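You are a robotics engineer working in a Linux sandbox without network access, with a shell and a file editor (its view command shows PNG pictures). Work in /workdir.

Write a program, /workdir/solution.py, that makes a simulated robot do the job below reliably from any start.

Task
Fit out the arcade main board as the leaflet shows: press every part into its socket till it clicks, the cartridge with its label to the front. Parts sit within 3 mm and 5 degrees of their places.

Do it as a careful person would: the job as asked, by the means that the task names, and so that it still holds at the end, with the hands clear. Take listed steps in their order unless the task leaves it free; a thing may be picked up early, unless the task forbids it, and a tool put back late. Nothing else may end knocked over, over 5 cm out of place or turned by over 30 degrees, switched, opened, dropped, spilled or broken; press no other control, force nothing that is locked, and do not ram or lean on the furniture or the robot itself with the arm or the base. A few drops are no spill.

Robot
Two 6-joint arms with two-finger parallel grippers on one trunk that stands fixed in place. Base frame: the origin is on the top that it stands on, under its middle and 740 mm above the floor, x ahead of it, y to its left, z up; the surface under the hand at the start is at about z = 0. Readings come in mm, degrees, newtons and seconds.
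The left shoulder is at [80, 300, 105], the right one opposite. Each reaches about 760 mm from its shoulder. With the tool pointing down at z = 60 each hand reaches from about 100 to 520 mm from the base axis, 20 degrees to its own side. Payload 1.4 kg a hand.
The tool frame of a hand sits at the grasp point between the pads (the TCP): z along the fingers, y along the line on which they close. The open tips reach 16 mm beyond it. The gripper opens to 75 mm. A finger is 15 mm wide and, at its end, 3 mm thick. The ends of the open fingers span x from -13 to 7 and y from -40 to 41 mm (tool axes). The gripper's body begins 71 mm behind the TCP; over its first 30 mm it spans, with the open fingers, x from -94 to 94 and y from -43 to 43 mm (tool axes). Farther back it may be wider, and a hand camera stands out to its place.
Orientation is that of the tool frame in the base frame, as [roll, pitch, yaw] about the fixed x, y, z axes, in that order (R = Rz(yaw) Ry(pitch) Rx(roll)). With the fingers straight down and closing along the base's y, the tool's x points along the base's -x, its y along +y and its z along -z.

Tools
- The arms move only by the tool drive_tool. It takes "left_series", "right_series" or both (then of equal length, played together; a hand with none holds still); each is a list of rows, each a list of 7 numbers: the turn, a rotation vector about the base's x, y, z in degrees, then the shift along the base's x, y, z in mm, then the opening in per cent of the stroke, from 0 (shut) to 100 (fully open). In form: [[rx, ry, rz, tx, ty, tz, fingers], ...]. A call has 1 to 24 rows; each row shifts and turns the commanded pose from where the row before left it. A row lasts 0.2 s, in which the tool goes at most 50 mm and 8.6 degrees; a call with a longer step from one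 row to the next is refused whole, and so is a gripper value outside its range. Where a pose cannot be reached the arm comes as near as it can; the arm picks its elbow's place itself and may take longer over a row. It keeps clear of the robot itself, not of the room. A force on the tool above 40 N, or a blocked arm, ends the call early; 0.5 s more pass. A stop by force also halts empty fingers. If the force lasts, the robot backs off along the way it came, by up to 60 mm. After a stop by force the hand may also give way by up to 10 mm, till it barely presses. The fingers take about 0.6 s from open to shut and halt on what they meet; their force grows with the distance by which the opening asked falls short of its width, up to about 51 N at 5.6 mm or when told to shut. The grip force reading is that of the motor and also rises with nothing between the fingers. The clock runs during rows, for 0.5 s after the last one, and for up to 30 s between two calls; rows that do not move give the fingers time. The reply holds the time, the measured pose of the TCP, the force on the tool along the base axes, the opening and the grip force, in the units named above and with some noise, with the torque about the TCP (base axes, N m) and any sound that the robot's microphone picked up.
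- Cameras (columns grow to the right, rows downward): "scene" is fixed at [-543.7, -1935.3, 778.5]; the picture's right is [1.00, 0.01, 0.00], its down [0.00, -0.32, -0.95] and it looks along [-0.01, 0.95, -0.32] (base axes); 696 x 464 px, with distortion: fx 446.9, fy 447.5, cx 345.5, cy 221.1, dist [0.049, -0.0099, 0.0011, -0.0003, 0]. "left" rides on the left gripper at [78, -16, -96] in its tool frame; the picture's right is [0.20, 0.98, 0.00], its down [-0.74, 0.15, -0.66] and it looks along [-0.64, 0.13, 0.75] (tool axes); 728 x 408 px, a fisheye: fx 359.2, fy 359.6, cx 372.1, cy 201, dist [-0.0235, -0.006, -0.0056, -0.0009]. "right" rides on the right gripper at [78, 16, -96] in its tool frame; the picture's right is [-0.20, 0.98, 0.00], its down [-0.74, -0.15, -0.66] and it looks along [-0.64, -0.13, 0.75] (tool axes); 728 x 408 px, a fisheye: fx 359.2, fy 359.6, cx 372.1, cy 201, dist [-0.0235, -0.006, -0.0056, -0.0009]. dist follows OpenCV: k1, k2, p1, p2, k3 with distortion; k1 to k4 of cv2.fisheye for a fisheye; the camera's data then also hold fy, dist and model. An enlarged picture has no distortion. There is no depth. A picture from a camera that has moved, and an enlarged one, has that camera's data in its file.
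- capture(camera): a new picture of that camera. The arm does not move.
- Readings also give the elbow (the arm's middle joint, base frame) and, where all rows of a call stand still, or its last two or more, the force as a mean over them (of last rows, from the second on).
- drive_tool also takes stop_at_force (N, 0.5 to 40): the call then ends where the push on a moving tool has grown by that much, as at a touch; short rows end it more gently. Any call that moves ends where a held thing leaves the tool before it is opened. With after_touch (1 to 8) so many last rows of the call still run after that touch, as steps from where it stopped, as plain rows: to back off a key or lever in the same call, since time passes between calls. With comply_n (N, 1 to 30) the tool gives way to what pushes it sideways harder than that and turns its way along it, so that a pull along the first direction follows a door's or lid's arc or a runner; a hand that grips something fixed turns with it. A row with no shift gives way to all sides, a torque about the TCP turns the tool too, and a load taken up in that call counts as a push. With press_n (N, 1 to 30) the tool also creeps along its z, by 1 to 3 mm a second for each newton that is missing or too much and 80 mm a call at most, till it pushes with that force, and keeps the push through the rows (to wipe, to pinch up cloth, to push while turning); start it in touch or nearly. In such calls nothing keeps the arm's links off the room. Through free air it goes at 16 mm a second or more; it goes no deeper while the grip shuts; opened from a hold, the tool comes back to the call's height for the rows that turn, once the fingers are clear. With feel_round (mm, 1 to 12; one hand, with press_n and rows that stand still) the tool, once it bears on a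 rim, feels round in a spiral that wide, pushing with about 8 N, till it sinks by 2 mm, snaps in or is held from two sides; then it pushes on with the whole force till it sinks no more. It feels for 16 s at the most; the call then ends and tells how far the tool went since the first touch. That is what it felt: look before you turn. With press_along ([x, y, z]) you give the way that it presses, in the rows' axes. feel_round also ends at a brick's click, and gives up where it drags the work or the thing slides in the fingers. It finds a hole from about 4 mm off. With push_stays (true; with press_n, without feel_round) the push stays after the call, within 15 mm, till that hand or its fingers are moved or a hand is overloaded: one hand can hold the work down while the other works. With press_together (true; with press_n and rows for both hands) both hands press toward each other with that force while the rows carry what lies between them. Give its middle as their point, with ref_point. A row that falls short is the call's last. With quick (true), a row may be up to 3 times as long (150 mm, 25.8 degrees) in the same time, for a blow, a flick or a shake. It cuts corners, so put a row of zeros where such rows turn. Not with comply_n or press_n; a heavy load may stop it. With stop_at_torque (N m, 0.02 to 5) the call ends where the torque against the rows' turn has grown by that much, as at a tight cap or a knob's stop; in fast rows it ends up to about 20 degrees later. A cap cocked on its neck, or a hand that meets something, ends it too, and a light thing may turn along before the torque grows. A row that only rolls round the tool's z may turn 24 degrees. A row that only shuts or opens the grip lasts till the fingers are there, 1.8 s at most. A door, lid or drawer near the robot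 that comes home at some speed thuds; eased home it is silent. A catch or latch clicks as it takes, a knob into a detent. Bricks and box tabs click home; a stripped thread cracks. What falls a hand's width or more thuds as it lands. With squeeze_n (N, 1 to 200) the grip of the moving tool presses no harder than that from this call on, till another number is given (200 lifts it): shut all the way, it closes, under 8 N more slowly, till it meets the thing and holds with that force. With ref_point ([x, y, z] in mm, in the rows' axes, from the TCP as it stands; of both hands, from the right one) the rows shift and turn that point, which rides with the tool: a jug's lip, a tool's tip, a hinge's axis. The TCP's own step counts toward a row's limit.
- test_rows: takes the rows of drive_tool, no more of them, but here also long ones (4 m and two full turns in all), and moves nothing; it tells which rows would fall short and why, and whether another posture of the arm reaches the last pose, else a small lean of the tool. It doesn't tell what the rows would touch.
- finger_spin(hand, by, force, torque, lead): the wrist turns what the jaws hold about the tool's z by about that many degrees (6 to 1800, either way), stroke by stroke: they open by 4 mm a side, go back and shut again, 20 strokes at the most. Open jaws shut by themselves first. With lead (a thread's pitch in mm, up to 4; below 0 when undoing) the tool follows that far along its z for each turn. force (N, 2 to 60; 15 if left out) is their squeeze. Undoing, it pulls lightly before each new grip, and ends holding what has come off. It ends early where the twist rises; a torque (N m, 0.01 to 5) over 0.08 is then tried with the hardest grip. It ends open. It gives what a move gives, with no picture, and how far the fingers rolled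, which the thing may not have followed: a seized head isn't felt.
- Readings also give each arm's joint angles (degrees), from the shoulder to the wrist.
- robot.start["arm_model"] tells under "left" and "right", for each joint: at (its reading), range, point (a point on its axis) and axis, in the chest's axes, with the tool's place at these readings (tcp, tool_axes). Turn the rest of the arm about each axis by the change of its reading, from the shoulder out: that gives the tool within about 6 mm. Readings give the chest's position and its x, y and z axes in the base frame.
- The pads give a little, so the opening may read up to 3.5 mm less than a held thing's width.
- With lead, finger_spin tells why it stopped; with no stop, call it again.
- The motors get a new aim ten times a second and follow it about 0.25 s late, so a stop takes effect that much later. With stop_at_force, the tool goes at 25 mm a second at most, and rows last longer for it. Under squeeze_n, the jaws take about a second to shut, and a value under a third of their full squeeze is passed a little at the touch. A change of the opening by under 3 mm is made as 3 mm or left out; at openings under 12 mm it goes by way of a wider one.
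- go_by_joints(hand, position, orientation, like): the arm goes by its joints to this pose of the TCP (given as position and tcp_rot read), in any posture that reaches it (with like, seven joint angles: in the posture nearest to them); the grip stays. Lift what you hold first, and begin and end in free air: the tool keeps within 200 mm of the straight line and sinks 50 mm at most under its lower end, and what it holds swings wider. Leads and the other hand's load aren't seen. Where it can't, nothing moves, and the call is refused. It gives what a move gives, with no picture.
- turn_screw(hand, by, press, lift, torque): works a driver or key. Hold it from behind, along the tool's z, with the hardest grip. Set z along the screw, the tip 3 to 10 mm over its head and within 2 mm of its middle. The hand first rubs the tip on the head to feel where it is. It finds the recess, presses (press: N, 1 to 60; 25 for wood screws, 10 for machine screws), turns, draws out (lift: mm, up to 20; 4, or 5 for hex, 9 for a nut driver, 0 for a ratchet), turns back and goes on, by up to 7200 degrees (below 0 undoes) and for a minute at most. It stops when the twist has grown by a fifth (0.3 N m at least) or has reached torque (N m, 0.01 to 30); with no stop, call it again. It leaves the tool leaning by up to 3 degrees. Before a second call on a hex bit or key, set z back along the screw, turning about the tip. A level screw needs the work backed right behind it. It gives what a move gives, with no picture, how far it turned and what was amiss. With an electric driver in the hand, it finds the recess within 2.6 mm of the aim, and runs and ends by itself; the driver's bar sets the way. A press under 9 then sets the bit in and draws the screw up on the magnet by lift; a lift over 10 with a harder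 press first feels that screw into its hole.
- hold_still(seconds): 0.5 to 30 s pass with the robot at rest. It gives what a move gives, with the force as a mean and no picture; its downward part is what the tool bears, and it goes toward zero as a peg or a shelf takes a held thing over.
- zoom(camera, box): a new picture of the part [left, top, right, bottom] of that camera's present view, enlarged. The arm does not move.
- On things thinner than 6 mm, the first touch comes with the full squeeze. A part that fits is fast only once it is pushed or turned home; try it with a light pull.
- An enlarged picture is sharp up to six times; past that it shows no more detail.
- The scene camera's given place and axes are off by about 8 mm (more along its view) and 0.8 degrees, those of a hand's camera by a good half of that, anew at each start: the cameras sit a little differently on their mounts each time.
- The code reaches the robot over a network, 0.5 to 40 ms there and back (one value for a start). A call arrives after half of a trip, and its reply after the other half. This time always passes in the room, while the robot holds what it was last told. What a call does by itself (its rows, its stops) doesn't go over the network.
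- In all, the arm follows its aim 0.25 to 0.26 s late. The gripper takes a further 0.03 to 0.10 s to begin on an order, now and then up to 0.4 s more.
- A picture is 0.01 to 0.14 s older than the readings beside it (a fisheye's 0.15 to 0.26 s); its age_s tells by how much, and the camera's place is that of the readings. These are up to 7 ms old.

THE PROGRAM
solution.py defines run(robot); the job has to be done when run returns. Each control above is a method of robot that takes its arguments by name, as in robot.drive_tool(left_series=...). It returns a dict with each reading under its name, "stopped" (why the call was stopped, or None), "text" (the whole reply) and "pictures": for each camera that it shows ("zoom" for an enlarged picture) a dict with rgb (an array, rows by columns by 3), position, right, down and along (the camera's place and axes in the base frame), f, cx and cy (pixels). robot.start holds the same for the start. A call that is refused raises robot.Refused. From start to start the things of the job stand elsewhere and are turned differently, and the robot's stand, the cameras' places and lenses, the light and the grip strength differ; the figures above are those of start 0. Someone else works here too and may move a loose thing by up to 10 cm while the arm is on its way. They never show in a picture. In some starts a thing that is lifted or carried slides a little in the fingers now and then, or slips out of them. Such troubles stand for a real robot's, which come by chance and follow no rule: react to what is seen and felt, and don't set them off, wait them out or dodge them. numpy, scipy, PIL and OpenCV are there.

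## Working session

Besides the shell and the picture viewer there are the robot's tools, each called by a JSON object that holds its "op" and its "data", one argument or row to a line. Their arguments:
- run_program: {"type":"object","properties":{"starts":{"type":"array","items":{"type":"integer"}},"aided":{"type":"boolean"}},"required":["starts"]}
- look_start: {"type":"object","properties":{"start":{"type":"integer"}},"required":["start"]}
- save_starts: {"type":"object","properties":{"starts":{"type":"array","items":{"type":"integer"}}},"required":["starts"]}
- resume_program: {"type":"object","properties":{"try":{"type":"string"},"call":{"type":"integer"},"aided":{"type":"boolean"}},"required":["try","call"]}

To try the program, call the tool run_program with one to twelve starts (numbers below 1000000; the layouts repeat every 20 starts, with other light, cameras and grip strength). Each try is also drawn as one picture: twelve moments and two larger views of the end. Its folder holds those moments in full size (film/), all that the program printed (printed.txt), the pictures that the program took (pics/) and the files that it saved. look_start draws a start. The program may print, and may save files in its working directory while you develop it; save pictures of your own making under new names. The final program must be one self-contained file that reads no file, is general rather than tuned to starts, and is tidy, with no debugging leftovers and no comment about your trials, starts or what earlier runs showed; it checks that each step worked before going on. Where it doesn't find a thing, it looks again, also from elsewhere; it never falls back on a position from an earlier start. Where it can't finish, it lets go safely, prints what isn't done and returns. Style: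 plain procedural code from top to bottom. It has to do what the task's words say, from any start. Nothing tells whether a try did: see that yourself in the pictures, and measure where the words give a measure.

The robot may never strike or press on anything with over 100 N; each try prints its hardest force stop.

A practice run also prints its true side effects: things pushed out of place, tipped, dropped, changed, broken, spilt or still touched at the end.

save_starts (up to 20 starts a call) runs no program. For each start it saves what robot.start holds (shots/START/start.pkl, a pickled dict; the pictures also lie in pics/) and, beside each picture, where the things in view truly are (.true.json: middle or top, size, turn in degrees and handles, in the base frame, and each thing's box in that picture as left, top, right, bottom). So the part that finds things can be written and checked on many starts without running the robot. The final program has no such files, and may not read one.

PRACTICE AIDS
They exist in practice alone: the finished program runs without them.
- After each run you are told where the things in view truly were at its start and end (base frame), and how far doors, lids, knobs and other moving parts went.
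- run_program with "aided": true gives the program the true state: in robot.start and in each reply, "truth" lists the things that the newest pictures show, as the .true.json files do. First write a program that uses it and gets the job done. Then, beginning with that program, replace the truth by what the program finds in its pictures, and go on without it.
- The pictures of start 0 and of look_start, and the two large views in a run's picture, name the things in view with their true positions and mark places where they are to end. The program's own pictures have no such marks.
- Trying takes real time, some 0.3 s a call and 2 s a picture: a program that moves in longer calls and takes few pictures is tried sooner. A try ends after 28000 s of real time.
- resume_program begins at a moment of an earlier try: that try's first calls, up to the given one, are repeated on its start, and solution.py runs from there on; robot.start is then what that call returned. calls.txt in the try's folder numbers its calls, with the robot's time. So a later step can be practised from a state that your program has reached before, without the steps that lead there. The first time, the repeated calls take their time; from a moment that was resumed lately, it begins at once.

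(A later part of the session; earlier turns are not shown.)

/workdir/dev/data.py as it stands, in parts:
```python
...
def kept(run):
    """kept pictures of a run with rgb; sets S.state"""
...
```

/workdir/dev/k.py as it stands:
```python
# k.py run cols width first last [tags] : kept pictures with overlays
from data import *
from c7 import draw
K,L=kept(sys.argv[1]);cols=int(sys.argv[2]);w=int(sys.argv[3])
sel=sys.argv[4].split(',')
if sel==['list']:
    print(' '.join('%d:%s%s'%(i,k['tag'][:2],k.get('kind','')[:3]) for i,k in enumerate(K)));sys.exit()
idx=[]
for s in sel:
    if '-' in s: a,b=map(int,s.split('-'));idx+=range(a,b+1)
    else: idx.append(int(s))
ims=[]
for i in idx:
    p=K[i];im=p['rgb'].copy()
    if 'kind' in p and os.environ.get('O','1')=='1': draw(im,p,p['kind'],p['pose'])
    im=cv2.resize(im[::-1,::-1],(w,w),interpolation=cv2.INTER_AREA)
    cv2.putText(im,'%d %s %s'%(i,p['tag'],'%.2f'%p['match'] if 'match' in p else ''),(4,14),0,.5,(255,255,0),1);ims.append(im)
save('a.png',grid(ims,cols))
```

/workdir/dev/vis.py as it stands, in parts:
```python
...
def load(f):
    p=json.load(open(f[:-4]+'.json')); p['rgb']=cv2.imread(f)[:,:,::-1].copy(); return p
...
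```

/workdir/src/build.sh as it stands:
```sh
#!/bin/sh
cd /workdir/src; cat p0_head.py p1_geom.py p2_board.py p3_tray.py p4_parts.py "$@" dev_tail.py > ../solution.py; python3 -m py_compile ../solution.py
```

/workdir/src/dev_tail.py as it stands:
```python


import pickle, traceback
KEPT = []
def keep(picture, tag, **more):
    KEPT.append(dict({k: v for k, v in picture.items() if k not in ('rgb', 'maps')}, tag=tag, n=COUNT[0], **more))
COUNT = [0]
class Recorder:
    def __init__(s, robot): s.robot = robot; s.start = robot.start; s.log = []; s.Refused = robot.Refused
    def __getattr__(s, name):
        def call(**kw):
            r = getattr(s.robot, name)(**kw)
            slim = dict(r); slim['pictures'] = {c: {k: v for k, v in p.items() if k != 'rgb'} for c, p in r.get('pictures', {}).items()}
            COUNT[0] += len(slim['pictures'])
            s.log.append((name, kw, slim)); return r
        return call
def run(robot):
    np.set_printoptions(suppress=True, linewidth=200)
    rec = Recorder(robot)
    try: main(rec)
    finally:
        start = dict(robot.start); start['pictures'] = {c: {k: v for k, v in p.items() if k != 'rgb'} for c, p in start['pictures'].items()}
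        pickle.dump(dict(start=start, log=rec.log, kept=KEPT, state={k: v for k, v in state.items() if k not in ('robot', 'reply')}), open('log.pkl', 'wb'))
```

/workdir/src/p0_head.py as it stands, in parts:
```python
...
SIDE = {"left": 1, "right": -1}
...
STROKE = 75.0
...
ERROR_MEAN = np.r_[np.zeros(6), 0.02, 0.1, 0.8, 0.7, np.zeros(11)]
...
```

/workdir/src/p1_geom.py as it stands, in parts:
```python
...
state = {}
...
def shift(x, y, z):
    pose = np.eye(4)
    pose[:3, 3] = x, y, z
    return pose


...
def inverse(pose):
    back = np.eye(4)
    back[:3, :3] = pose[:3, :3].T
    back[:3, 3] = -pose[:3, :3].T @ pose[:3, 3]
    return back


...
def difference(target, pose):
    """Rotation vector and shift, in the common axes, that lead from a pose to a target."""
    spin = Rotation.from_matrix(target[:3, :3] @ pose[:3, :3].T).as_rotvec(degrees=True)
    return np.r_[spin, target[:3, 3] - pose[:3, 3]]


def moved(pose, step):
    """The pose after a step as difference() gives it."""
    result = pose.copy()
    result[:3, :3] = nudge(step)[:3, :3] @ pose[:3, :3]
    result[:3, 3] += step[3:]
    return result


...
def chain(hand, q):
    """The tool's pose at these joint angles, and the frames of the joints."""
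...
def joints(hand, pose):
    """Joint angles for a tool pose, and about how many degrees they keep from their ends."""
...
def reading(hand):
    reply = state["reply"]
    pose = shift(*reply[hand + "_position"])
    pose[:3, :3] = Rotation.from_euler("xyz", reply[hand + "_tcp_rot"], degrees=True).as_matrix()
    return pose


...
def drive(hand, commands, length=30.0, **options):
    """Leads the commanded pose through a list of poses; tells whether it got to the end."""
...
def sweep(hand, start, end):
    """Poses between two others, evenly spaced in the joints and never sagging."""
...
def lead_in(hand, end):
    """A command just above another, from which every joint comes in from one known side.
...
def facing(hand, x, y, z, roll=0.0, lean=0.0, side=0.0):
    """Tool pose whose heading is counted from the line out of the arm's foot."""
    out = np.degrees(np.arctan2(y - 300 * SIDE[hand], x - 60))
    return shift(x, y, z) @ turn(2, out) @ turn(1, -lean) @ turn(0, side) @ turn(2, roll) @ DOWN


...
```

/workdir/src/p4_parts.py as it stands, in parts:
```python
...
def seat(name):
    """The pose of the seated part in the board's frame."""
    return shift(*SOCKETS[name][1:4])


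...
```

View /workdir/v/a.png

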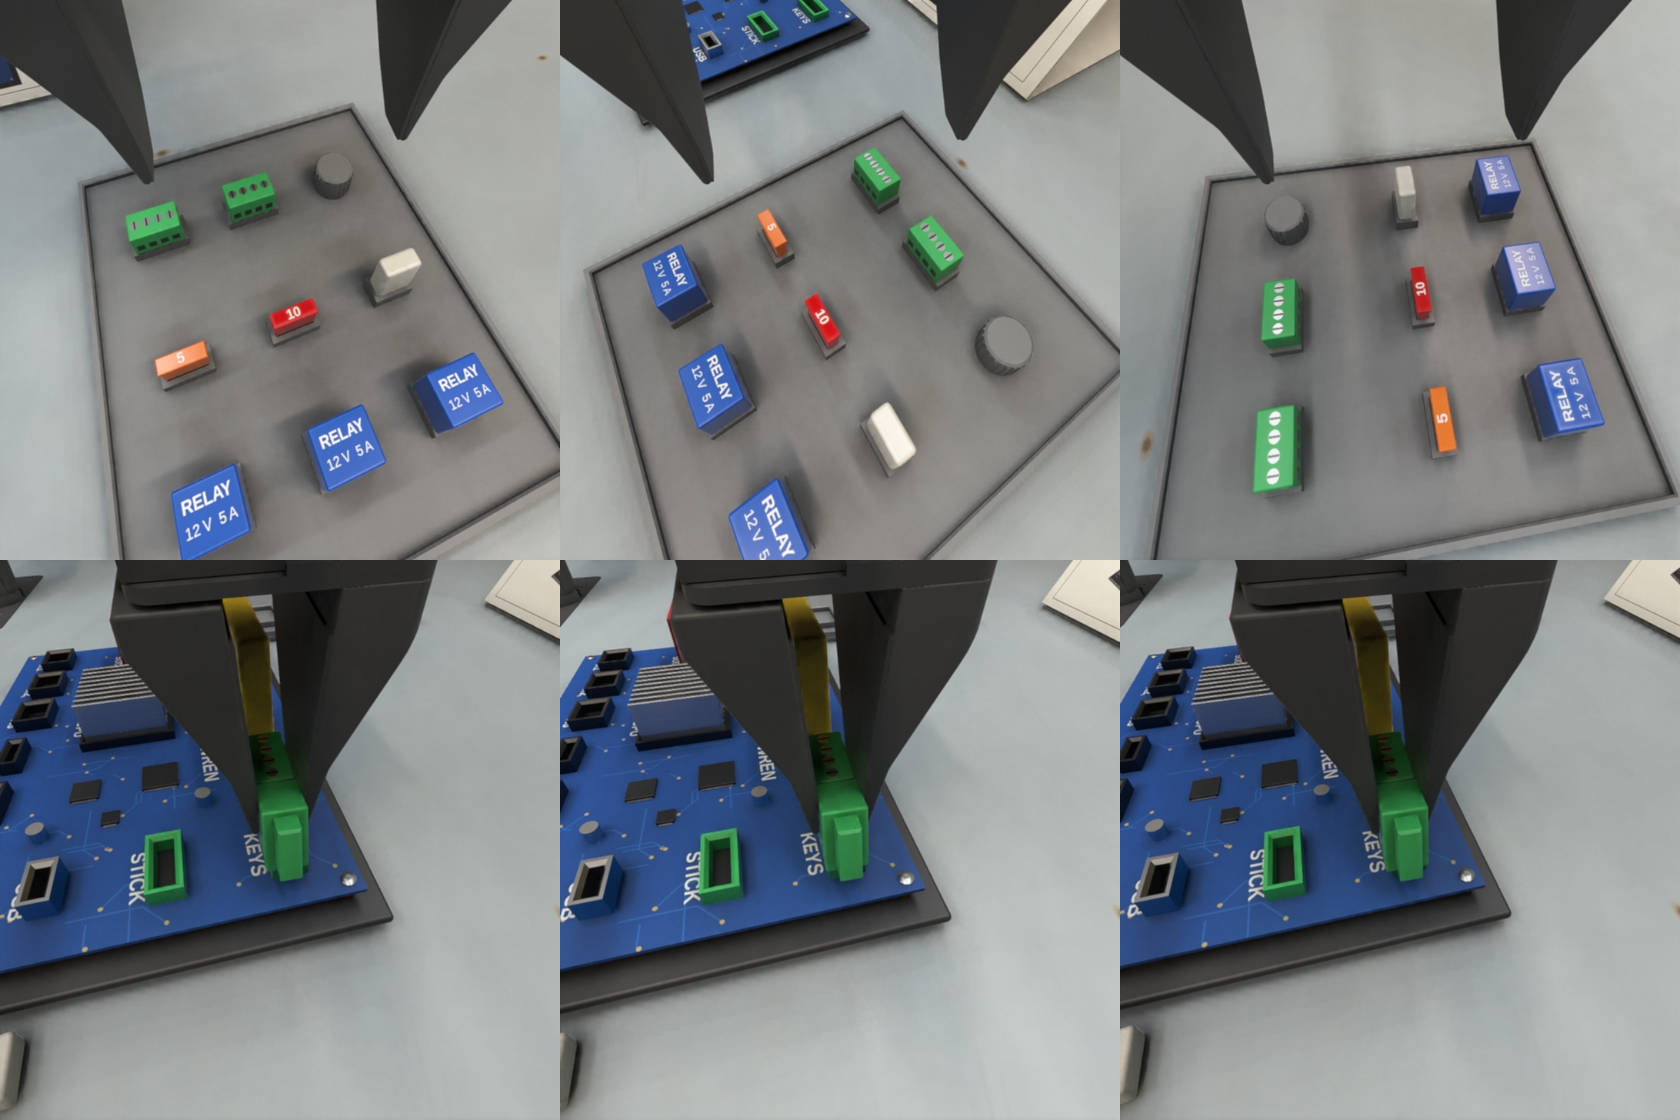

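```bash
cd /workdir/dev; cat > calls.py <<'E'
from data import *
L=pickle.load(open(f'/workdir/runs/{sys.argv[1]}/log.pkl','rb'))
a,b=int(sys.argv[2]),int(sys.argv[3])
h='right'
for i,(name,kw,r) in enumerate(L['log']):
    for hh in S.SIDE:
        if hh+'_series' in kw: h=hh
    if a<=i<=b:
        if name!='drive_tool':
            if os.environ.get('Z'): print(i,name,kw)
            continue
        rows=np.array(kw[h+'_series'])
        extra=[l for l in r['text'].splitlines() if not l.startswith(('left_','right_','clock','chest'))]
        print(i,h[0],'t%.1f'%r['clock'],len(rows),rows[:,3:6].sum(0).round(),'o%.0f'%(rows[-1,6]*.75),r[h+'_position'],r[h+'_tcp_rot'],r[h+'_contact_force'],r[h+'_grip_width'],extra or '')
        if os.environ.get('R'): print(np.c_[np.cumsum(rows[:,3:6],0),rows[:,:3]].round(1))
E
python3 calls.py 010_start40 288 358
```

```text
289 l t401.3 3 [0. 0. 0.] o19 [289.6, -56.4, 73.1] [-180.0, 10.8, 89.5] [0.2, -1.0, -0.7] 19.1 ["left joints allow a turn about the tool's z of: [80.0, -150.0]"]
290 l t402.8 5 [ 0. -0. 36.] o19 [290.5, -56.3, 108.6] [179.8, 11.3, 89.6] [2.4, -4.3, 1.5] 19.1 ["left joints allow a turn about the tool's z of: [80.0, -150.0]"]
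292 l t410.9 24 [ 11. 411.  35.] o19 [304.6, 352.5, 145.7] [-179.4, 1.8, -175.2] [2.6, 0.0, 1.1] 19.1 ["left joints allow a turn about the tool's z of: [110.0, -130.0]"]
293 l t413.3 9 [-71.  47.  -3.] o19 [229.7, 400.6, 141.9] [179.1, -1.0, -149.1] [0.7, 0.0, 0.0] 19.1 ["left joints allow a turn about the tool's z of: [130.0, -120.0]"]
294 r t418.6 24 [117.   5. -72.] o19 [357.3, -396.2, 65.4] [-179.0, -1.0, -94.3] [0.4, -0.5, 0.4] 18.4 ["right joints allow a turn about the tool's z of: [220.0, -20.0]"]
296 r t420.9 7 [ -1.  -3. -25.] o19 [358.7, -398.6, 43.1] [-178.8, -0.6, -92.6] [0.5, -0.9, 0.9] 18.4 ["right joints allow a turn about the tool's z of: [230.0, -10.0]"]
298 r t422.7 5 [-1. -1. -2.] o19 [356.1, -399.7, 39.2] [-178.8, -0.7, -92.0] [0.7, -0.1, 0.7] 18.4 ["right joints allow a turn about the tool's z of: [230.0, -10.0]"]
300 r t424.4 5 [3. 0. 2.] o19 [359.1, -399.3, 41.5] [-179.0, -0.3, -99.9] [1.1, 0.6, -0.8] 18.4 ["right joints allow a turn about the tool's z of: [220.0, -20.0]"]
302 r t426.0 3 [0. 0. 0.] o0 [358.0, -399.4, 41.4] [-179.3, -0.6, -100.0] [-0.8, 0.7, 2.2] 7.5 ["right joints allow a turn about the tool's z of: [220.0, -20.0]"]
303 r t427.3 4 [-1. -0. 20.] o0 [354.5, -399.0, 52.6] [179.7, -0.5, -100.0] [0.2, 0.6, -2.2] 7.5 ["right joints allow a turn about the tool's z of: [220.0, -20.0]"]
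305 r t432.6 22 [-155.  272.   15.] o0 [200.8, -127.7, 74.6] [-179.6, 0.9, -93.2] [-1.0, 0.2, -0.2] 7.3 ["right joints allow a turn about the tool's z of: [160.0, -90.0]"]
308 r t434.6 5 [  1.   2. -13.] o0 [202.2, -124.8, 62.9] [-179.3, 1.2, -93.4] [-0.2, 0.6, 1.0] 7.3 ["right joints allow a turn about the tool's z of: [160.0, -90.0]"]
310 r t436.2 5 [-0. -1. -1.] o0 [202.1, -125.0, 62.2] [-179.7, 0.8, -93.4] [0.1, 1.1, -0.2] 7.3 ["right joints allow a turn about the tool's z of: [160.0, -90.0]"]
312 r t438.4 8 [ -0.  -0. -11.] o0 [202.0, -125.5, 61.1] [-179.4, 1.3, -93.5] [0.2, 1.5, 10.7] 7.3 ["right joints allow a turn about the tool's z of: [160.0, -90.0]"]
313 r t439.3 2 [-1.  0. -3.] o0 [201.8, -125.4, 61.0] [-179.5, 1.4, -93.5] [-1.2, 2.7, 12.2] 7.3 ["right joints allow a turn about the tool's z of: [160.0, -90.0]"]
316 r t440.3 2 [-1.  0. -4.] o0 [201.6, -125.3, 60.7] [-179.6, 1.4, -93.5] [-0.4, 2.1, 16.2] 7.3 ["right joints allow a turn about the tool's z of: [160.0, -90.0]"]
317 r t441.2 2 [ 2. -0.  5.] o0 [201.9, -125.5, 61.0] [-179.5, 1.4, -93.5] [0.1, 0.9, 12.2] 7.3 ["right joints allow a turn about the tool's z of: [160.0, -90.0]"]
318 r t442.8 5 [ 1. -0. 12.] o0 [201.8, -127.6, 62.0] [-179.4, 0.9, -93.3] [0.3, 0.6, 0.4] 7.3 ["right joints allow a turn about the tool's z of: [160.0, -90.0]"]
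320 r t444.4 5 [0. 2. 0.] o0 [202.9, -124.0, 62.8] [-179.6, 1.2, -93.5] [-0.1, 0.6, 0.6] 7.3 ["right joints allow a turn about the tool's z of: [160.0, -90.0]"]
322 r t446.0 5 [-1. -1. -1.] o0 [201.0, -125.0, 61.8] [-179.7, 0.9, -93.2] [0.7, 0.6, 3.2] 7.3 ["right joints allow a turn about the tool's z of: [160.0, -90.0]"]
324 r t447.6 5 [ 0. -0.  0.] o0 [202.3, -125.6, 61.9] [-179.5, 1.0, -93.0] [-0.8, 0.1, 1.4] 7.3 ["right joints allow a turn about the tool's z of: [160.0, -90.0]"]
326 r t449.8 8 [ -0.   0. -11.] o0 [202.2, -125.3, 61.4] [-179.3, 1.4, -93.6] [0.3, 1.5, 9.3] 7.3 ["right joints allow a turn about the tool's z of: [160.0, -90.0]"]
327 r t450.7 2 [-1.  0. -3.] o0 [201.6, -125.3, 61.0] [-179.1, 1.8, -93.7] [-1.4, -0.6, 12.8] 7.3 ["right joints allow a turn about the tool's z of: [160.0, -90.0]"]
330 r t451.7 2 [-1.  0. -4.] o0 [201.6, -125.1, 60.7] [-179.2, 1.7, -93.7] [-2.5, -1.0, 14.9] 7.3 ["right joints allow a turn about the tool's z of: [160.0, -90.0]"]
331 r t452.6 2 [ 2. -0.  5.] o0 [201.8, -125.3, 61.1] [-179.1, 1.7, -93.7] [0.0, 0.4, 13.1] 7.3 ["right joints allow a turn about the tool's z of: [160.0, -90.0]"]
332 r t454.1 5 [ 1. -0. 12.] o0 [201.7, -127.7, 61.1] [-179.4, 0.8, -93.6] [-1.4, 1.1, 1.7] 7.3 ["right joints allow a turn about the tool's z of: [160.0, -90.0]"]
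334 r t455.7 5 [1. 2. 1.] o0 [204.2, -123.7, 61.9] [-179.5, 1.2, -93.5] [0.1, -0.7, 0.5] 7.3 ["right joints allow a turn about the tool's z of: [160.0, -90.0]"]
336 r t457.3 5 [-2. -2. -0.] o0 [200.7, -124.3, 62.0] [-179.8, 0.8, -93.0] [0.7, 0.0, 1.1] 7.3 ["right joints allow a turn about the tool's z of: [160.0, -90.0]"]
338 r t458.9 5 [ 1. -1.  0.] o0 [201.1, -125.0, 61.9] [-179.5, 1.0, -93.2] [0.7, 1.5, 2.8] 7.3 ["right joints allow a turn about the tool's z of: [160.0, -90.0]"]
340 r t461.2 8 [  1.  -0. -11.] o0 [201.3, -125.1, 61.3] [-179.5, 1.2, -93.3] [-0.4, 3.1, 11.2] 7.3 ["right joints allow a turn about the tool's z of: [160.0, -90.0]"]
341 r t462.1 2 [-1.  0. -3.] o0 [201.2, -125.0, 61.2] [-179.6, 1.2, -93.5] [-1.2, 2.1, 13.9] 7.3 ["right joints allow a turn about the tool's z of: [160.0, -90.0]"]
344 r t463.1 2 [-1.  0. -4.] o0 [200.9, -125.1, 60.9] [-179.5, 1.6, -93.8] [-1.0, 0.4, 15.1] 7.3 ["right joints allow a turn about the tool's z of: [160.0, -90.0]"]
345 r t464.0 2 [ 2. -0.  5.] o0 [201.2, -125.4, 61.2] [-179.4, 1.6, -93.8] [-2.1, 1.8, 11.8] 7.3 ["right joints allow a turn about the tool's z of: [160.0, -90.0]"]
346 r t465.4 3 [0. 0. 0.] o15 [204.0, -127.5, 51.5] [-179.1, 0.3, -94.0] [0.1, 1.0, 1.7] 15.4 ["right joints allow a turn about the tool's z of: [160.0, -90.0]"]
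347 r t466.9 5 [ 2. -3. 37.] o15 [203.9, -130.8, 82.9] [-179.2, 0.1, -94.4] [0.1, -0.6, -1.0] 15.4 ["right joints allow a turn about the tool's z of: [160.0, -90.0]"]
349 r t467.9 1 [-0. -3. 21.] o15 [203.4, -134.5, 102.9] [-179.3, -0.6, -94.8] [-1.7, 0.5, -0.6] 15.4 ["right joints allow a turn about the tool's z of: [160.0, -90.0]"]
350 r t472.1 18 [ 215. -169.  -53.] o25 [421.5, -300.1, 55.3] [-177.8, -0.1, -93.5] [1.1, 1.1, 0.4] 25.3 ["right joints allow a turn about the tool's z of: [210.0, -30.0]"]
352 r t474.5 7 [ -1.  -1. -25.] o25 [420.6, -303.2, 29.1] [-178.9, -0.2, -95.6] [-0.5, 0.5, -0.1] 25.3 ["right joints allow a turn about the tool's z of: [200.0, -40.0]"]
354 r t476.2 3 [0. 0. 0.] o0 [420.1, -303.3, 29.3] [-178.9, -0.3, -95.8] [0.2, 0.8, 2.1] 13.3 ["right joints allow a turn about the tool's z of: [200.0, -40.0]"]
355 r t477.5 4 [-0. -0. 20.] o0 [419.0, -303.1, 45.1] [-179.4, -0.4, -95.8] [-0.8, 0.0, -0.8] 13.3 ["right joints allow a turn about the tool's z of: [200.0, -40.0]"]
357 r t482.2 18 [-136.  174.   15.] o0 [284.2, -129.3, 64.3] [-179.3, 5.9, -93.9] [0.2, 0.9, 1.2] 13.3 ["right joints allow a turn about the tool's z of: [170.0, -70.0]"]
```

```bash
cd /workdir/dev; R=1 python3 calls.py 010_start40 350 350; R=1 python3 calls.py 010_start40 294 294;  python3 k.py 010_start40 4 420 132,134,135,137,145,147,149,151,153,155,157,164
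```

```text
350 r t472.1 18 [ 215. -169.  -53.] o25 [421.5, -300.1, 55.3] [-177.8, -0.1, -93.5] [1.1, 1.1, 0.4] 25.3 ["right joints allow a turn about the tool's z of: [210.0, -30.0]"]
[[   0.     0.     0.     0.     0.     0. ]
 [  22.1   -4.3    1.4    0.    -0.     0.1]
 [  44.3  -10.8    2.4    0.    -0.     0.1]
 [  66.5  -19.5    3.2    0.    -0.1    0.1]
 [  88.4  -30.4    3.6    0.    -0.1    0.1]
 [ 109.9  -43.7    3.8   -0.    -0.1    0.1]
 [ 130.6  -59.2    3.7   -0.    -0.1    0.1]
 [ 150.4  -76.9    3.3   -0.    -0.1    0.1]
 [ 169.   -96.9    2.6   -0.1   -0.1    0.1]
 [ 186.1 -118.9    1.7   -0.1   -0.1    0.1]
 [ 201.6 -143.     0.5   -0.1   -0.1    0.1]
 [ 215.2 -168.8   -1.    -0.1   -0.1    0.1]
 [ 215.2 -168.7  -28.     0.     0.     0. ]
 [ 216.  -163.1  -46.7    0.6   -0.2    1.6]
 [ 216.  -163.1  -46.7    0.     0.     0. ]
 [ 215.6 -165.8  -49.9   -0.3    0.1   -0.8]
 [ 215.2 -168.6  -53.    -0.3    0.1   -0.8]
 [ 215.2 -168.6  -53.     0.     0.     0. ]]
294 r t418.6 24 [117.   5. -72.] o19 [357.3, -396.2, 65.4] [-179.0, -1.0, -94.3] [0.4, -0.5, 0.4] 18.4 ["right joints allow a turn about the tool's z of: [220.0, -20.0]"]
[[ -1.5  -0.1  -0.8  -0.1   0.1  -0.3]
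 [  1.4  -1.9  -2.4  -0.1   0.2   7. ]
 [  4.9  -3.9  -4.   -0.1   0.2   7. ]
 [  8.9  -5.8  -5.7  -0.1   0.2   7. ]
 [ 13.5  -7.7  -7.4  -0.1   0.2   7. ]
 [ 18.7  -9.5  -9.1  -0.1   0.2   7. ]
 [ 24.5 -11.1 -10.8  -0.1   0.2   7. ]
 [ 30.9 -12.4 -12.6  -0.1   0.1   7. ]
 [ 37.9 -13.3 -14.5  -0.1   0.1   7. ]
 [ 45.3 -13.8 -16.3  -0.1   0.1   7. ]
 [ 53.3 -13.8 -18.2  -0.1   0.1   7. ]
 [ 61.6 -13.2 -20.2  -0.1   0.1   7. ]
 [ 70.4 -12.  -22.2  -0.1   0.1   7. ]
 [ 79.5 -10.1 -24.2  -0.1   0.1   7. ]
 [ 88.8  -7.5 -26.3  -0.1   0.1   7. ]
 [ 98.2  -4.2 -28.4  -0.1   0.1   7. ]
 [107.8  -0.  -30.5  -0.1   0.1   7. ]
 [117.3   4.9 -32.7  -0.1   0.1   7. ]
 [117.3   4.9 -47.1   0.    0.   -0. ]
 [119.5   9.7 -66.1   0.5  -0.4   1.6]
 [119.5   9.7 -66.1   0.    0.    0. ]
 [118.4   7.3 -69.1  -0.3   0.2  -0.8]
 [117.3   4.9 -72.1  -0.3   0.2  -0.8]
 [117.3   4.9 -72.1   0.    0.    0. ]]
```

View /workdir/v/a.png

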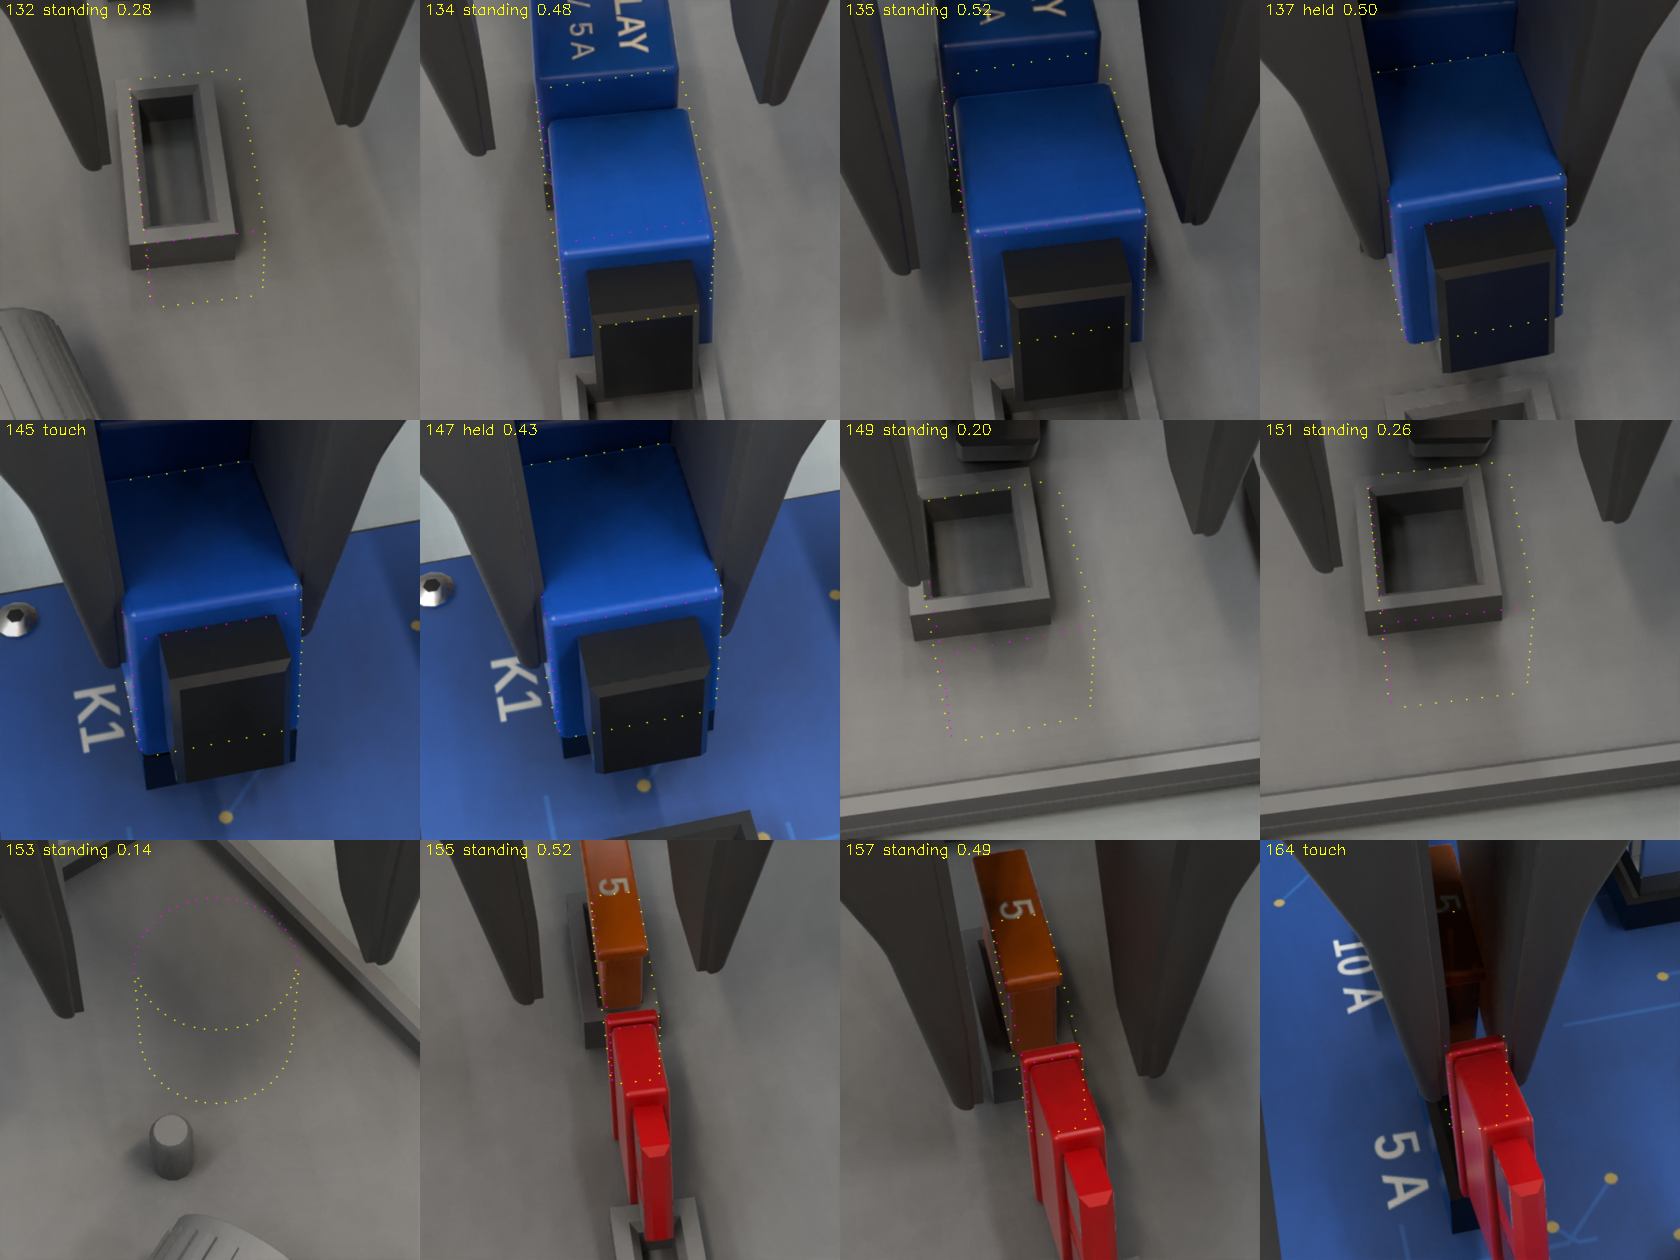

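```bash
cd /workdir/dev; cat c1.py; cat > d1.py <<'E'
from data import *
K,L=kept('010_start40')
for name,b,h in (('CPU',21,22),('SOUND',35,36),('RAM 2',50,51),('RAM 1',67,68),('GAME',81,82)):
    print(name,K[b]['vias'],S.difference(S.inverse(K[b]['board']@S.seat(name))@K[h]['pose'],np.eye(4)))
E
python3 d1.py; python3 k.py 010_start40 4 420 14,20,22,28,34,36,43,63,66,68,74,82
```

```text
import pickle,sys,numpy as np
sys.path.insert(0,'/workdir')
import solution as S
np.set_printoptions(suppress=True,linewidth=220,precision=2)
from scipy.spatial.transform import Rotation as R
L=pickle.load(open('runs/007_start14/log.pkl','rb'))
def rd(r,h):
    p=S.shift(*r[h+'_position']);p[:3,:3]=R.from_euler('xyz',r[h+'_tcp_rot'],degrees=True).as_matrix();return p
h='right'
cmd=rd(L['start'],h)
for i,(n,kw,r) in enumerate(L['log']):
    if n!='drive_tool' or h+'_series' not in kw: continue
    for row in kw[h+'_series']: cmd=S.moved(cmd,np.array(row[:6]))
    p=rd(r,h)
    print(i+1,S.difference(cmd,p),'dq',S.joints(h,cmd)[0]-S.joints(h,p)[0],r[h+'_contact_force'],r[h+'_ft_torque'],r['stopped'])
print(L['log'][66][2]['text'])
CPU 20 [ 0.13 -1.    0.04  1.55  0.1  -2.49]
SOUND 12 [ 0.48 -2.31 -0.84  1.83  0.29  0.  ]
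RAM 2 15 [-1.31  0.59 -0.07 -1.47 -1.09  0.75]
RAM 1 10 [-0.21  0.62  0.02 -1.41 -0.98  0.53]
GAME 20 [ 0.5  -0.54  1.99  0.18  1.11 -1.12]
```

View /workdir/v/a.png

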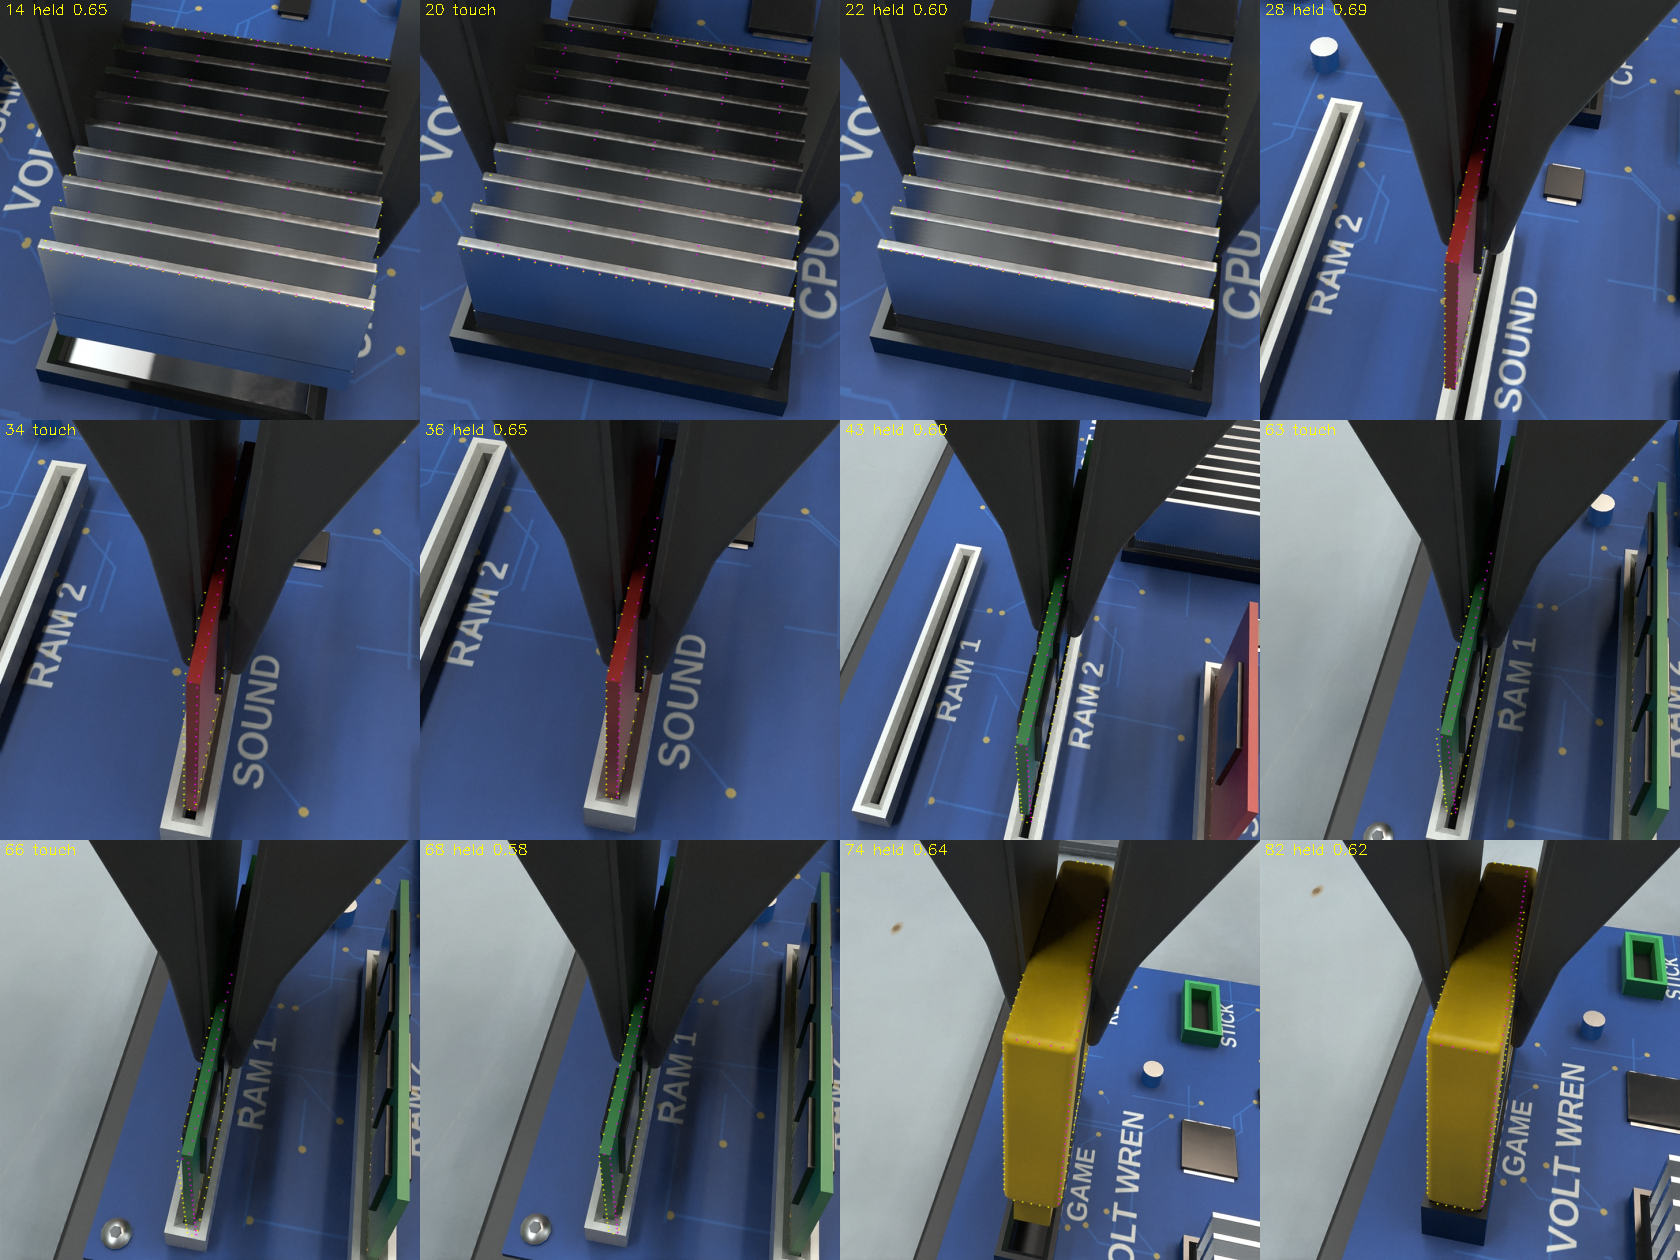

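```bash
cd /workdir/dev; cat > d2.py <<'E'
from data import *
from scipy.spatial.transform import Rotation as R
L=pickle.load(open(f'/workdir/runs/{sys.argv[1]}/log.pkl','rb'));S.state.update(L['state'])
a,b=int(sys.argv[2]),int(sys.argv[3])
def rd(r,h):
    p=S.shift(*r[h+'_position']);p[:3,:3]=R.from_euler('xyz',r[h+'_tcp_rot'],degrees=True).as_matrix();return p
cmd={h:rd(L['start'],h) for h in S.SIDE}
for i,(n,kw,r) in enumerate(L['log']):
    for h in S.SIDE:
        if n!='drive_tool' or h+'_series' not in kw: continue
        q0=S.joints(h,cmd[h])[0]
        for row in kw[h+'_series']: cmd[h]=S.moved(cmd[h],np.array(row[:6]))
        p=rd(r,h);q=S.joints(h,p)[0]
        if a<=i<=b: print(i,h[0],len(kw[h+'_series']),'q',q.round(1),'cmd-q',(S.joints(h,cmd[h])[0]-q),'d',S.difference(cmd[h],p)[3:].round(1))
E
python3 d2.py 010_start40 97 156 | cut -c1-170
```

```text
97 r 24 q [-29.6  -5.3  16.4 -11.8  -0.5  -2.2] cmd-q [ 0.21 -0.46  0.06 -0.11 -0.07 -0.46] d [0.4 0.8 1.2]
98 r 2 q [-29.9  -5.7  16.7 -12.2  -0.5  -2.5] cmd-q [ 0.24 -0.32  0.42 -0.26 -0.44 -0.7 ] d [-0.6  0.5 -0.7]
99 l 24 q [-34.   12.6   4.7 -16.9  -0.1 -51.4] cmd-q [-0.23  0.36 -0.65  0.08 -0.04  0.06] d [ 1.4 -2.6  0.8]
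100 l 7 q [-36.8  15.1  13.  -28.5   0.  -53.6] cmd-q [-0.33  0.56 -0.12  0.11 -0.17  0.09] d [-1.5 -1.7 -2.4]
102 l 7 q [-37.6  17.8  16.4 -33.8  -0.3 -53. ] cmd-q [-0.05  0.39 -0.06  0.17 -0.15 -0.05] d [-1.1 -0.  -1.8]
104 l 3 q [-37.5  17.8  16.5 -33.8  -0.4 -53.2] cmd-q [-0.09  0.4  -0.12  0.21 -0.01  0.09] d [-0.9 -0.  -1.5]
105 l 4 q [-37.4  16.9  14.7 -30.4  -0.4 -53.3] cmd-q [-0.08 -0.17 -1.23  1.1  -0.19 -0.02] d [ 1.3 -2.2  5.8]
107 l 17 q [-65.6  30.4 -10.3 -20.   -0.4 -24. ] cmd-q [-0.18  0.84 -0.96  0.4  -0.14 -0.14] d [-0.4 -2.7 -1.3]
110 l 5 q [-65.4  32.2  -9.7 -22.2  -0.4 -25. ] cmd-q [-0.19  0.57 -1.    0.65 -0.05 -0.08] d [-0.5 -2.1  0.6]
112 l 5 q [-65.6  32.3 -10.3 -21.7  -0.2 -25.1] cmd-q [-0.03  0.2  -0.02  0.08 -0.09 -0.07] d [-0.5  0.2 -1.1]
114 l 5 q [-65.4  32.1  -9.5 -22.1  -0.1 -24.9] cmd-q [-0.05  0.1  -0.25  0.2  -0.27 -0.15] d [-0.8 -0.8  0.4]
116 l 5 q [-65.3  31.8  -9.7 -22.   -0.6 -25.2] cmd-q [-0.15  0.21 -0.19  0.17  0.02  0.11] d [-0.9 -0.4 -0.5]
118 l 6 q [-65.5  32.2  -8.8 -23.2  -0.5 -24.9] cmd-q [-0.01  0.19  0.15 -0.05  0.14  0.05] d [-0.   0.8 -1.7]
119 l 2 q [-65.5  32.4  -8.4 -23.8  -0.4 -24.9] cmd-q [ 0.01  0.58  0.1  -0.06 -0.19  0.02] d [-0.8  0.6 -4. ]
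122 l 3 q [-65.6  32.2  -8.2 -24.1  -0.3 -24.8] cmd-q [ 0.05  1.48  0.33 -0.63 -0.6  -0.02] d [ -1.7   0.1 -10.8]
123 l 3 q [-65.6  32.4  -8.2 -24.   -0.4 -24.9] cmd-q [ 0.09  2.33  1.07 -1.79 -1.04  0.03] d [ -2.7  -0.1 -19.6]
124 l 3 q [-65.6  32.5  -8.3 -24.   -0.5 -24.9] cmd-q [ 0.07  3.29  1.78 -2.92 -1.43  0.04] d [ -4.   -0.2 -28.9]
125 l 3 q [-65.6  32.6  -8.1 -24.3  -0.7 -24.9] cmd-q [ 0.05  4.22  2.3  -3.79 -1.7   0.05] d [ -5.2   0.2 -37.1]
126 l 3 q [-65.6  32.5  -7.9 -24.5  -0.7 -24.9] cmd-q [ 0.06  5.34  2.75 -4.7  -2.14  0.03] d [ -6.7   0.5 -46.2]
127 l 3 q [-65.6  32.5  -7.9 -24.5  -0.7 -24.9] cmd-q [ 0.11  6.31  3.4  -5.84 -2.67 -0.02] d [ -8.2   0.9 -55.3]
128 l 3 q [-65.6  32.6  -7.5 -24.5  -0.7 -24.9] cmd-q [ 0.11  7.28  3.74 -6.93 -3.09 -0.03] d [ -9.2   0.3 -63.2]
129 l 7 q [-65.4  31.9  -7.6 -24.6  -0.5 -25.1] cmd-q [-0.11  0.76 -0.93  1.01  0.1   0.24] d [-0.7  0.2 -0.5]
132 l 3 q [-65.4  31.9  -7.5 -24.5  -0.4 -25. ] cmd-q [-0.08  0.79 -0.97  0.97 -0.04  0.12] d [-0.7 -0.2 -0.6]
133 l 5 q [-65.4  31.6 -13.8 -16.9  -0.4 -25. ] cmd-q [-0.08 -0.55 -0.2  -0.04 -0.    0.03] d [ 0.1 -1.5  4.1]
135 l 19 q [-24.2   5.2  22.1 -26.1  -0.3 -66.6] cmd-q [ 0.12  0.64 -0.32 -0.12 -0.27 -0.1 ] d [ 1.5 -0.9 -1.7]
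137 l 7 q [-23.9   7.2  27.5 -34.3  -0.3 -66.4] cmd-q [-0.15  0.67 -0.49  0.2  -0.07 -0.02] d [ 0.8 -1.4 -1. ]
139 l 3 q [-24.    7.3  27.5 -34.2  -0.4 -66.6] cmd-q [-0.11  0.59 -0.53  0.03  0.05  0.14] d [ 1.8 -1.3 -0.5]
140 l 4 q [-24.    6.4  24.8 -30.   -0.5 -66.7] cmd-q [-0.06  0.15 -0.96  0.68  0.03  0.09] d [ 2.  -1.1  3.3]
142 l 17 q [-59.9  14.7   9.7 -24.3  -0.8 -30.5] cmd-q [ 0.01  0.33  0.15 -0.29 -0.28 -0.  ] d [-0.5 -0.6 -2.4]
145 l 5 q [-60.   15.4  12.6 -27.9  -0.8 -30.3] cmd-q [-0.31  0.29  0.15 -0.21 -0.04  0.21] d [-1.7 -0.8 -2.1]
147 l 5 q [-60.6  15.3  12.5 -27.7  -0.3 -29.9] cmd-q [-0.05  0.29  0.25 -0.39 -0.29  0.01] d [-0.9 -0.6 -2.7]
149 l 5 q [-60.2  15.3  13.2 -28.2  -0.7 -30.2] cmd-q [-0.09  0.29 -0.38  0.06 -0.04  0.03] d [ 0.2 -1.6 -0. ]
151 l 5 q [-60.5  15.2  12.4 -27.8  -0.3 -29.7] cmd-q [ 0.1   0.38 -0.16  0.23 -0.33 -0.34] d [-0.4  0.2 -1.2]
153 l 7 q [-60.4  15.1  13.6 -29.1  -0.3 -30.2] cmd-q [ 0.14  1.    0.09 -0.13 -0.49 -0.21] d [-0.9  0.4 -5.4]
154 l 2 q [-60.5  15.2  13.6 -29.1  -0.4 -30.4] cmd-q [ 0.18  1.38  0.4  -0.66 -0.66  0.03] d [-1.3  0.2 -8.8]
```

```bash
cd /workdir/src; cat > t_dither.py <<'E'


def bent(hand, end, dq):
    q = joints(hand, end)[0]
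    return moved(end, difference(chain(hand, q + dq)[0], chain(hand, q)[0]))


def main(robot):
    state.update(robot=robot, reply=robot.start, board=None, views=[], spell=0, tips={}, mount={}, trays={},
                 parts=[], filled=[], grasps={}, busy=None, clicked=False)
    for key, value in dict(opening=STROKE, errors=ERROR_MEAN, calibrated=False, held=None, slack=np.zeros(6)).items():
        state[key] = dict.fromkeys(SIDE, value)
    state["command"] = {hand: reading(hand) for hand in SIDE}
    rng = np.random.default_rng(1)
    hand = "left"
    band = np.array([0.3, 0.7, -0.7, 0.35, 0.35, 0.35])
    for x, y in ((270, 0), (380, 200)):
        home = facing(hand, x, y, 100)
        drive(hand, [*sweep(hand, reading(hand), home), home])
        for name, amps in (("plain", []), ("lead", None), ("d6", [2, -1.7, 1.4, -1.2, 1.0, -0.8]),
                           ("d6slow", [2, 2, -1.7, -1.7, 1.4, 1.4, -1.2, -1.2, 1.0, 1.0, -0.8, -0.8]),
                           ("d12", [3, -2.7, 2.4, -2.1, 1.9, -1.7, 1.5, -1.3, 1.15, -1, 0.8, -0.6]),
                           ("d16slow", np.repeat([2, -1.75, 1.5, -1.3, 1.1, -0.9, 0.7, -0.5], 2))):
            res, dq = [], []
            for i in range(9):
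                end = shift(*rng.uniform(-4, 4, 3)) @ home
                if amps is None:
                    lead = lead_in(hand, end)
                    drive(hand, [lead, lead, moved(lead, difference(end, lead) / 2), end, end])
                else:
                    drive(hand, [end, *[bent(hand, end, a * band) for a in amps], end, end])
                res.append(difference(end, reading(hand)))
                dq.append(joints(hand, end)[0] - np.array(state["reply"]["left_joint angles"])[[0, 1, 3, 4, 5, 6]] * 0 - joints(hand, reading(hand))[0])
            print((x, y), name, "mean", np.mean(res, 0).round(2), "sd", np.std(res, 0).round(2), "| dq", np.mean(dq, 0).round(2), np.std(dq, 0).round(2))
        hold = []
        for i in range(6):
            drive(hand, [end] * 2)
            hold.append(difference(end, reading(hand)))
        print("still", np.std(hold, 0).round(2))
E
./build.sh t_dither.py
```

```text
(no output)
```

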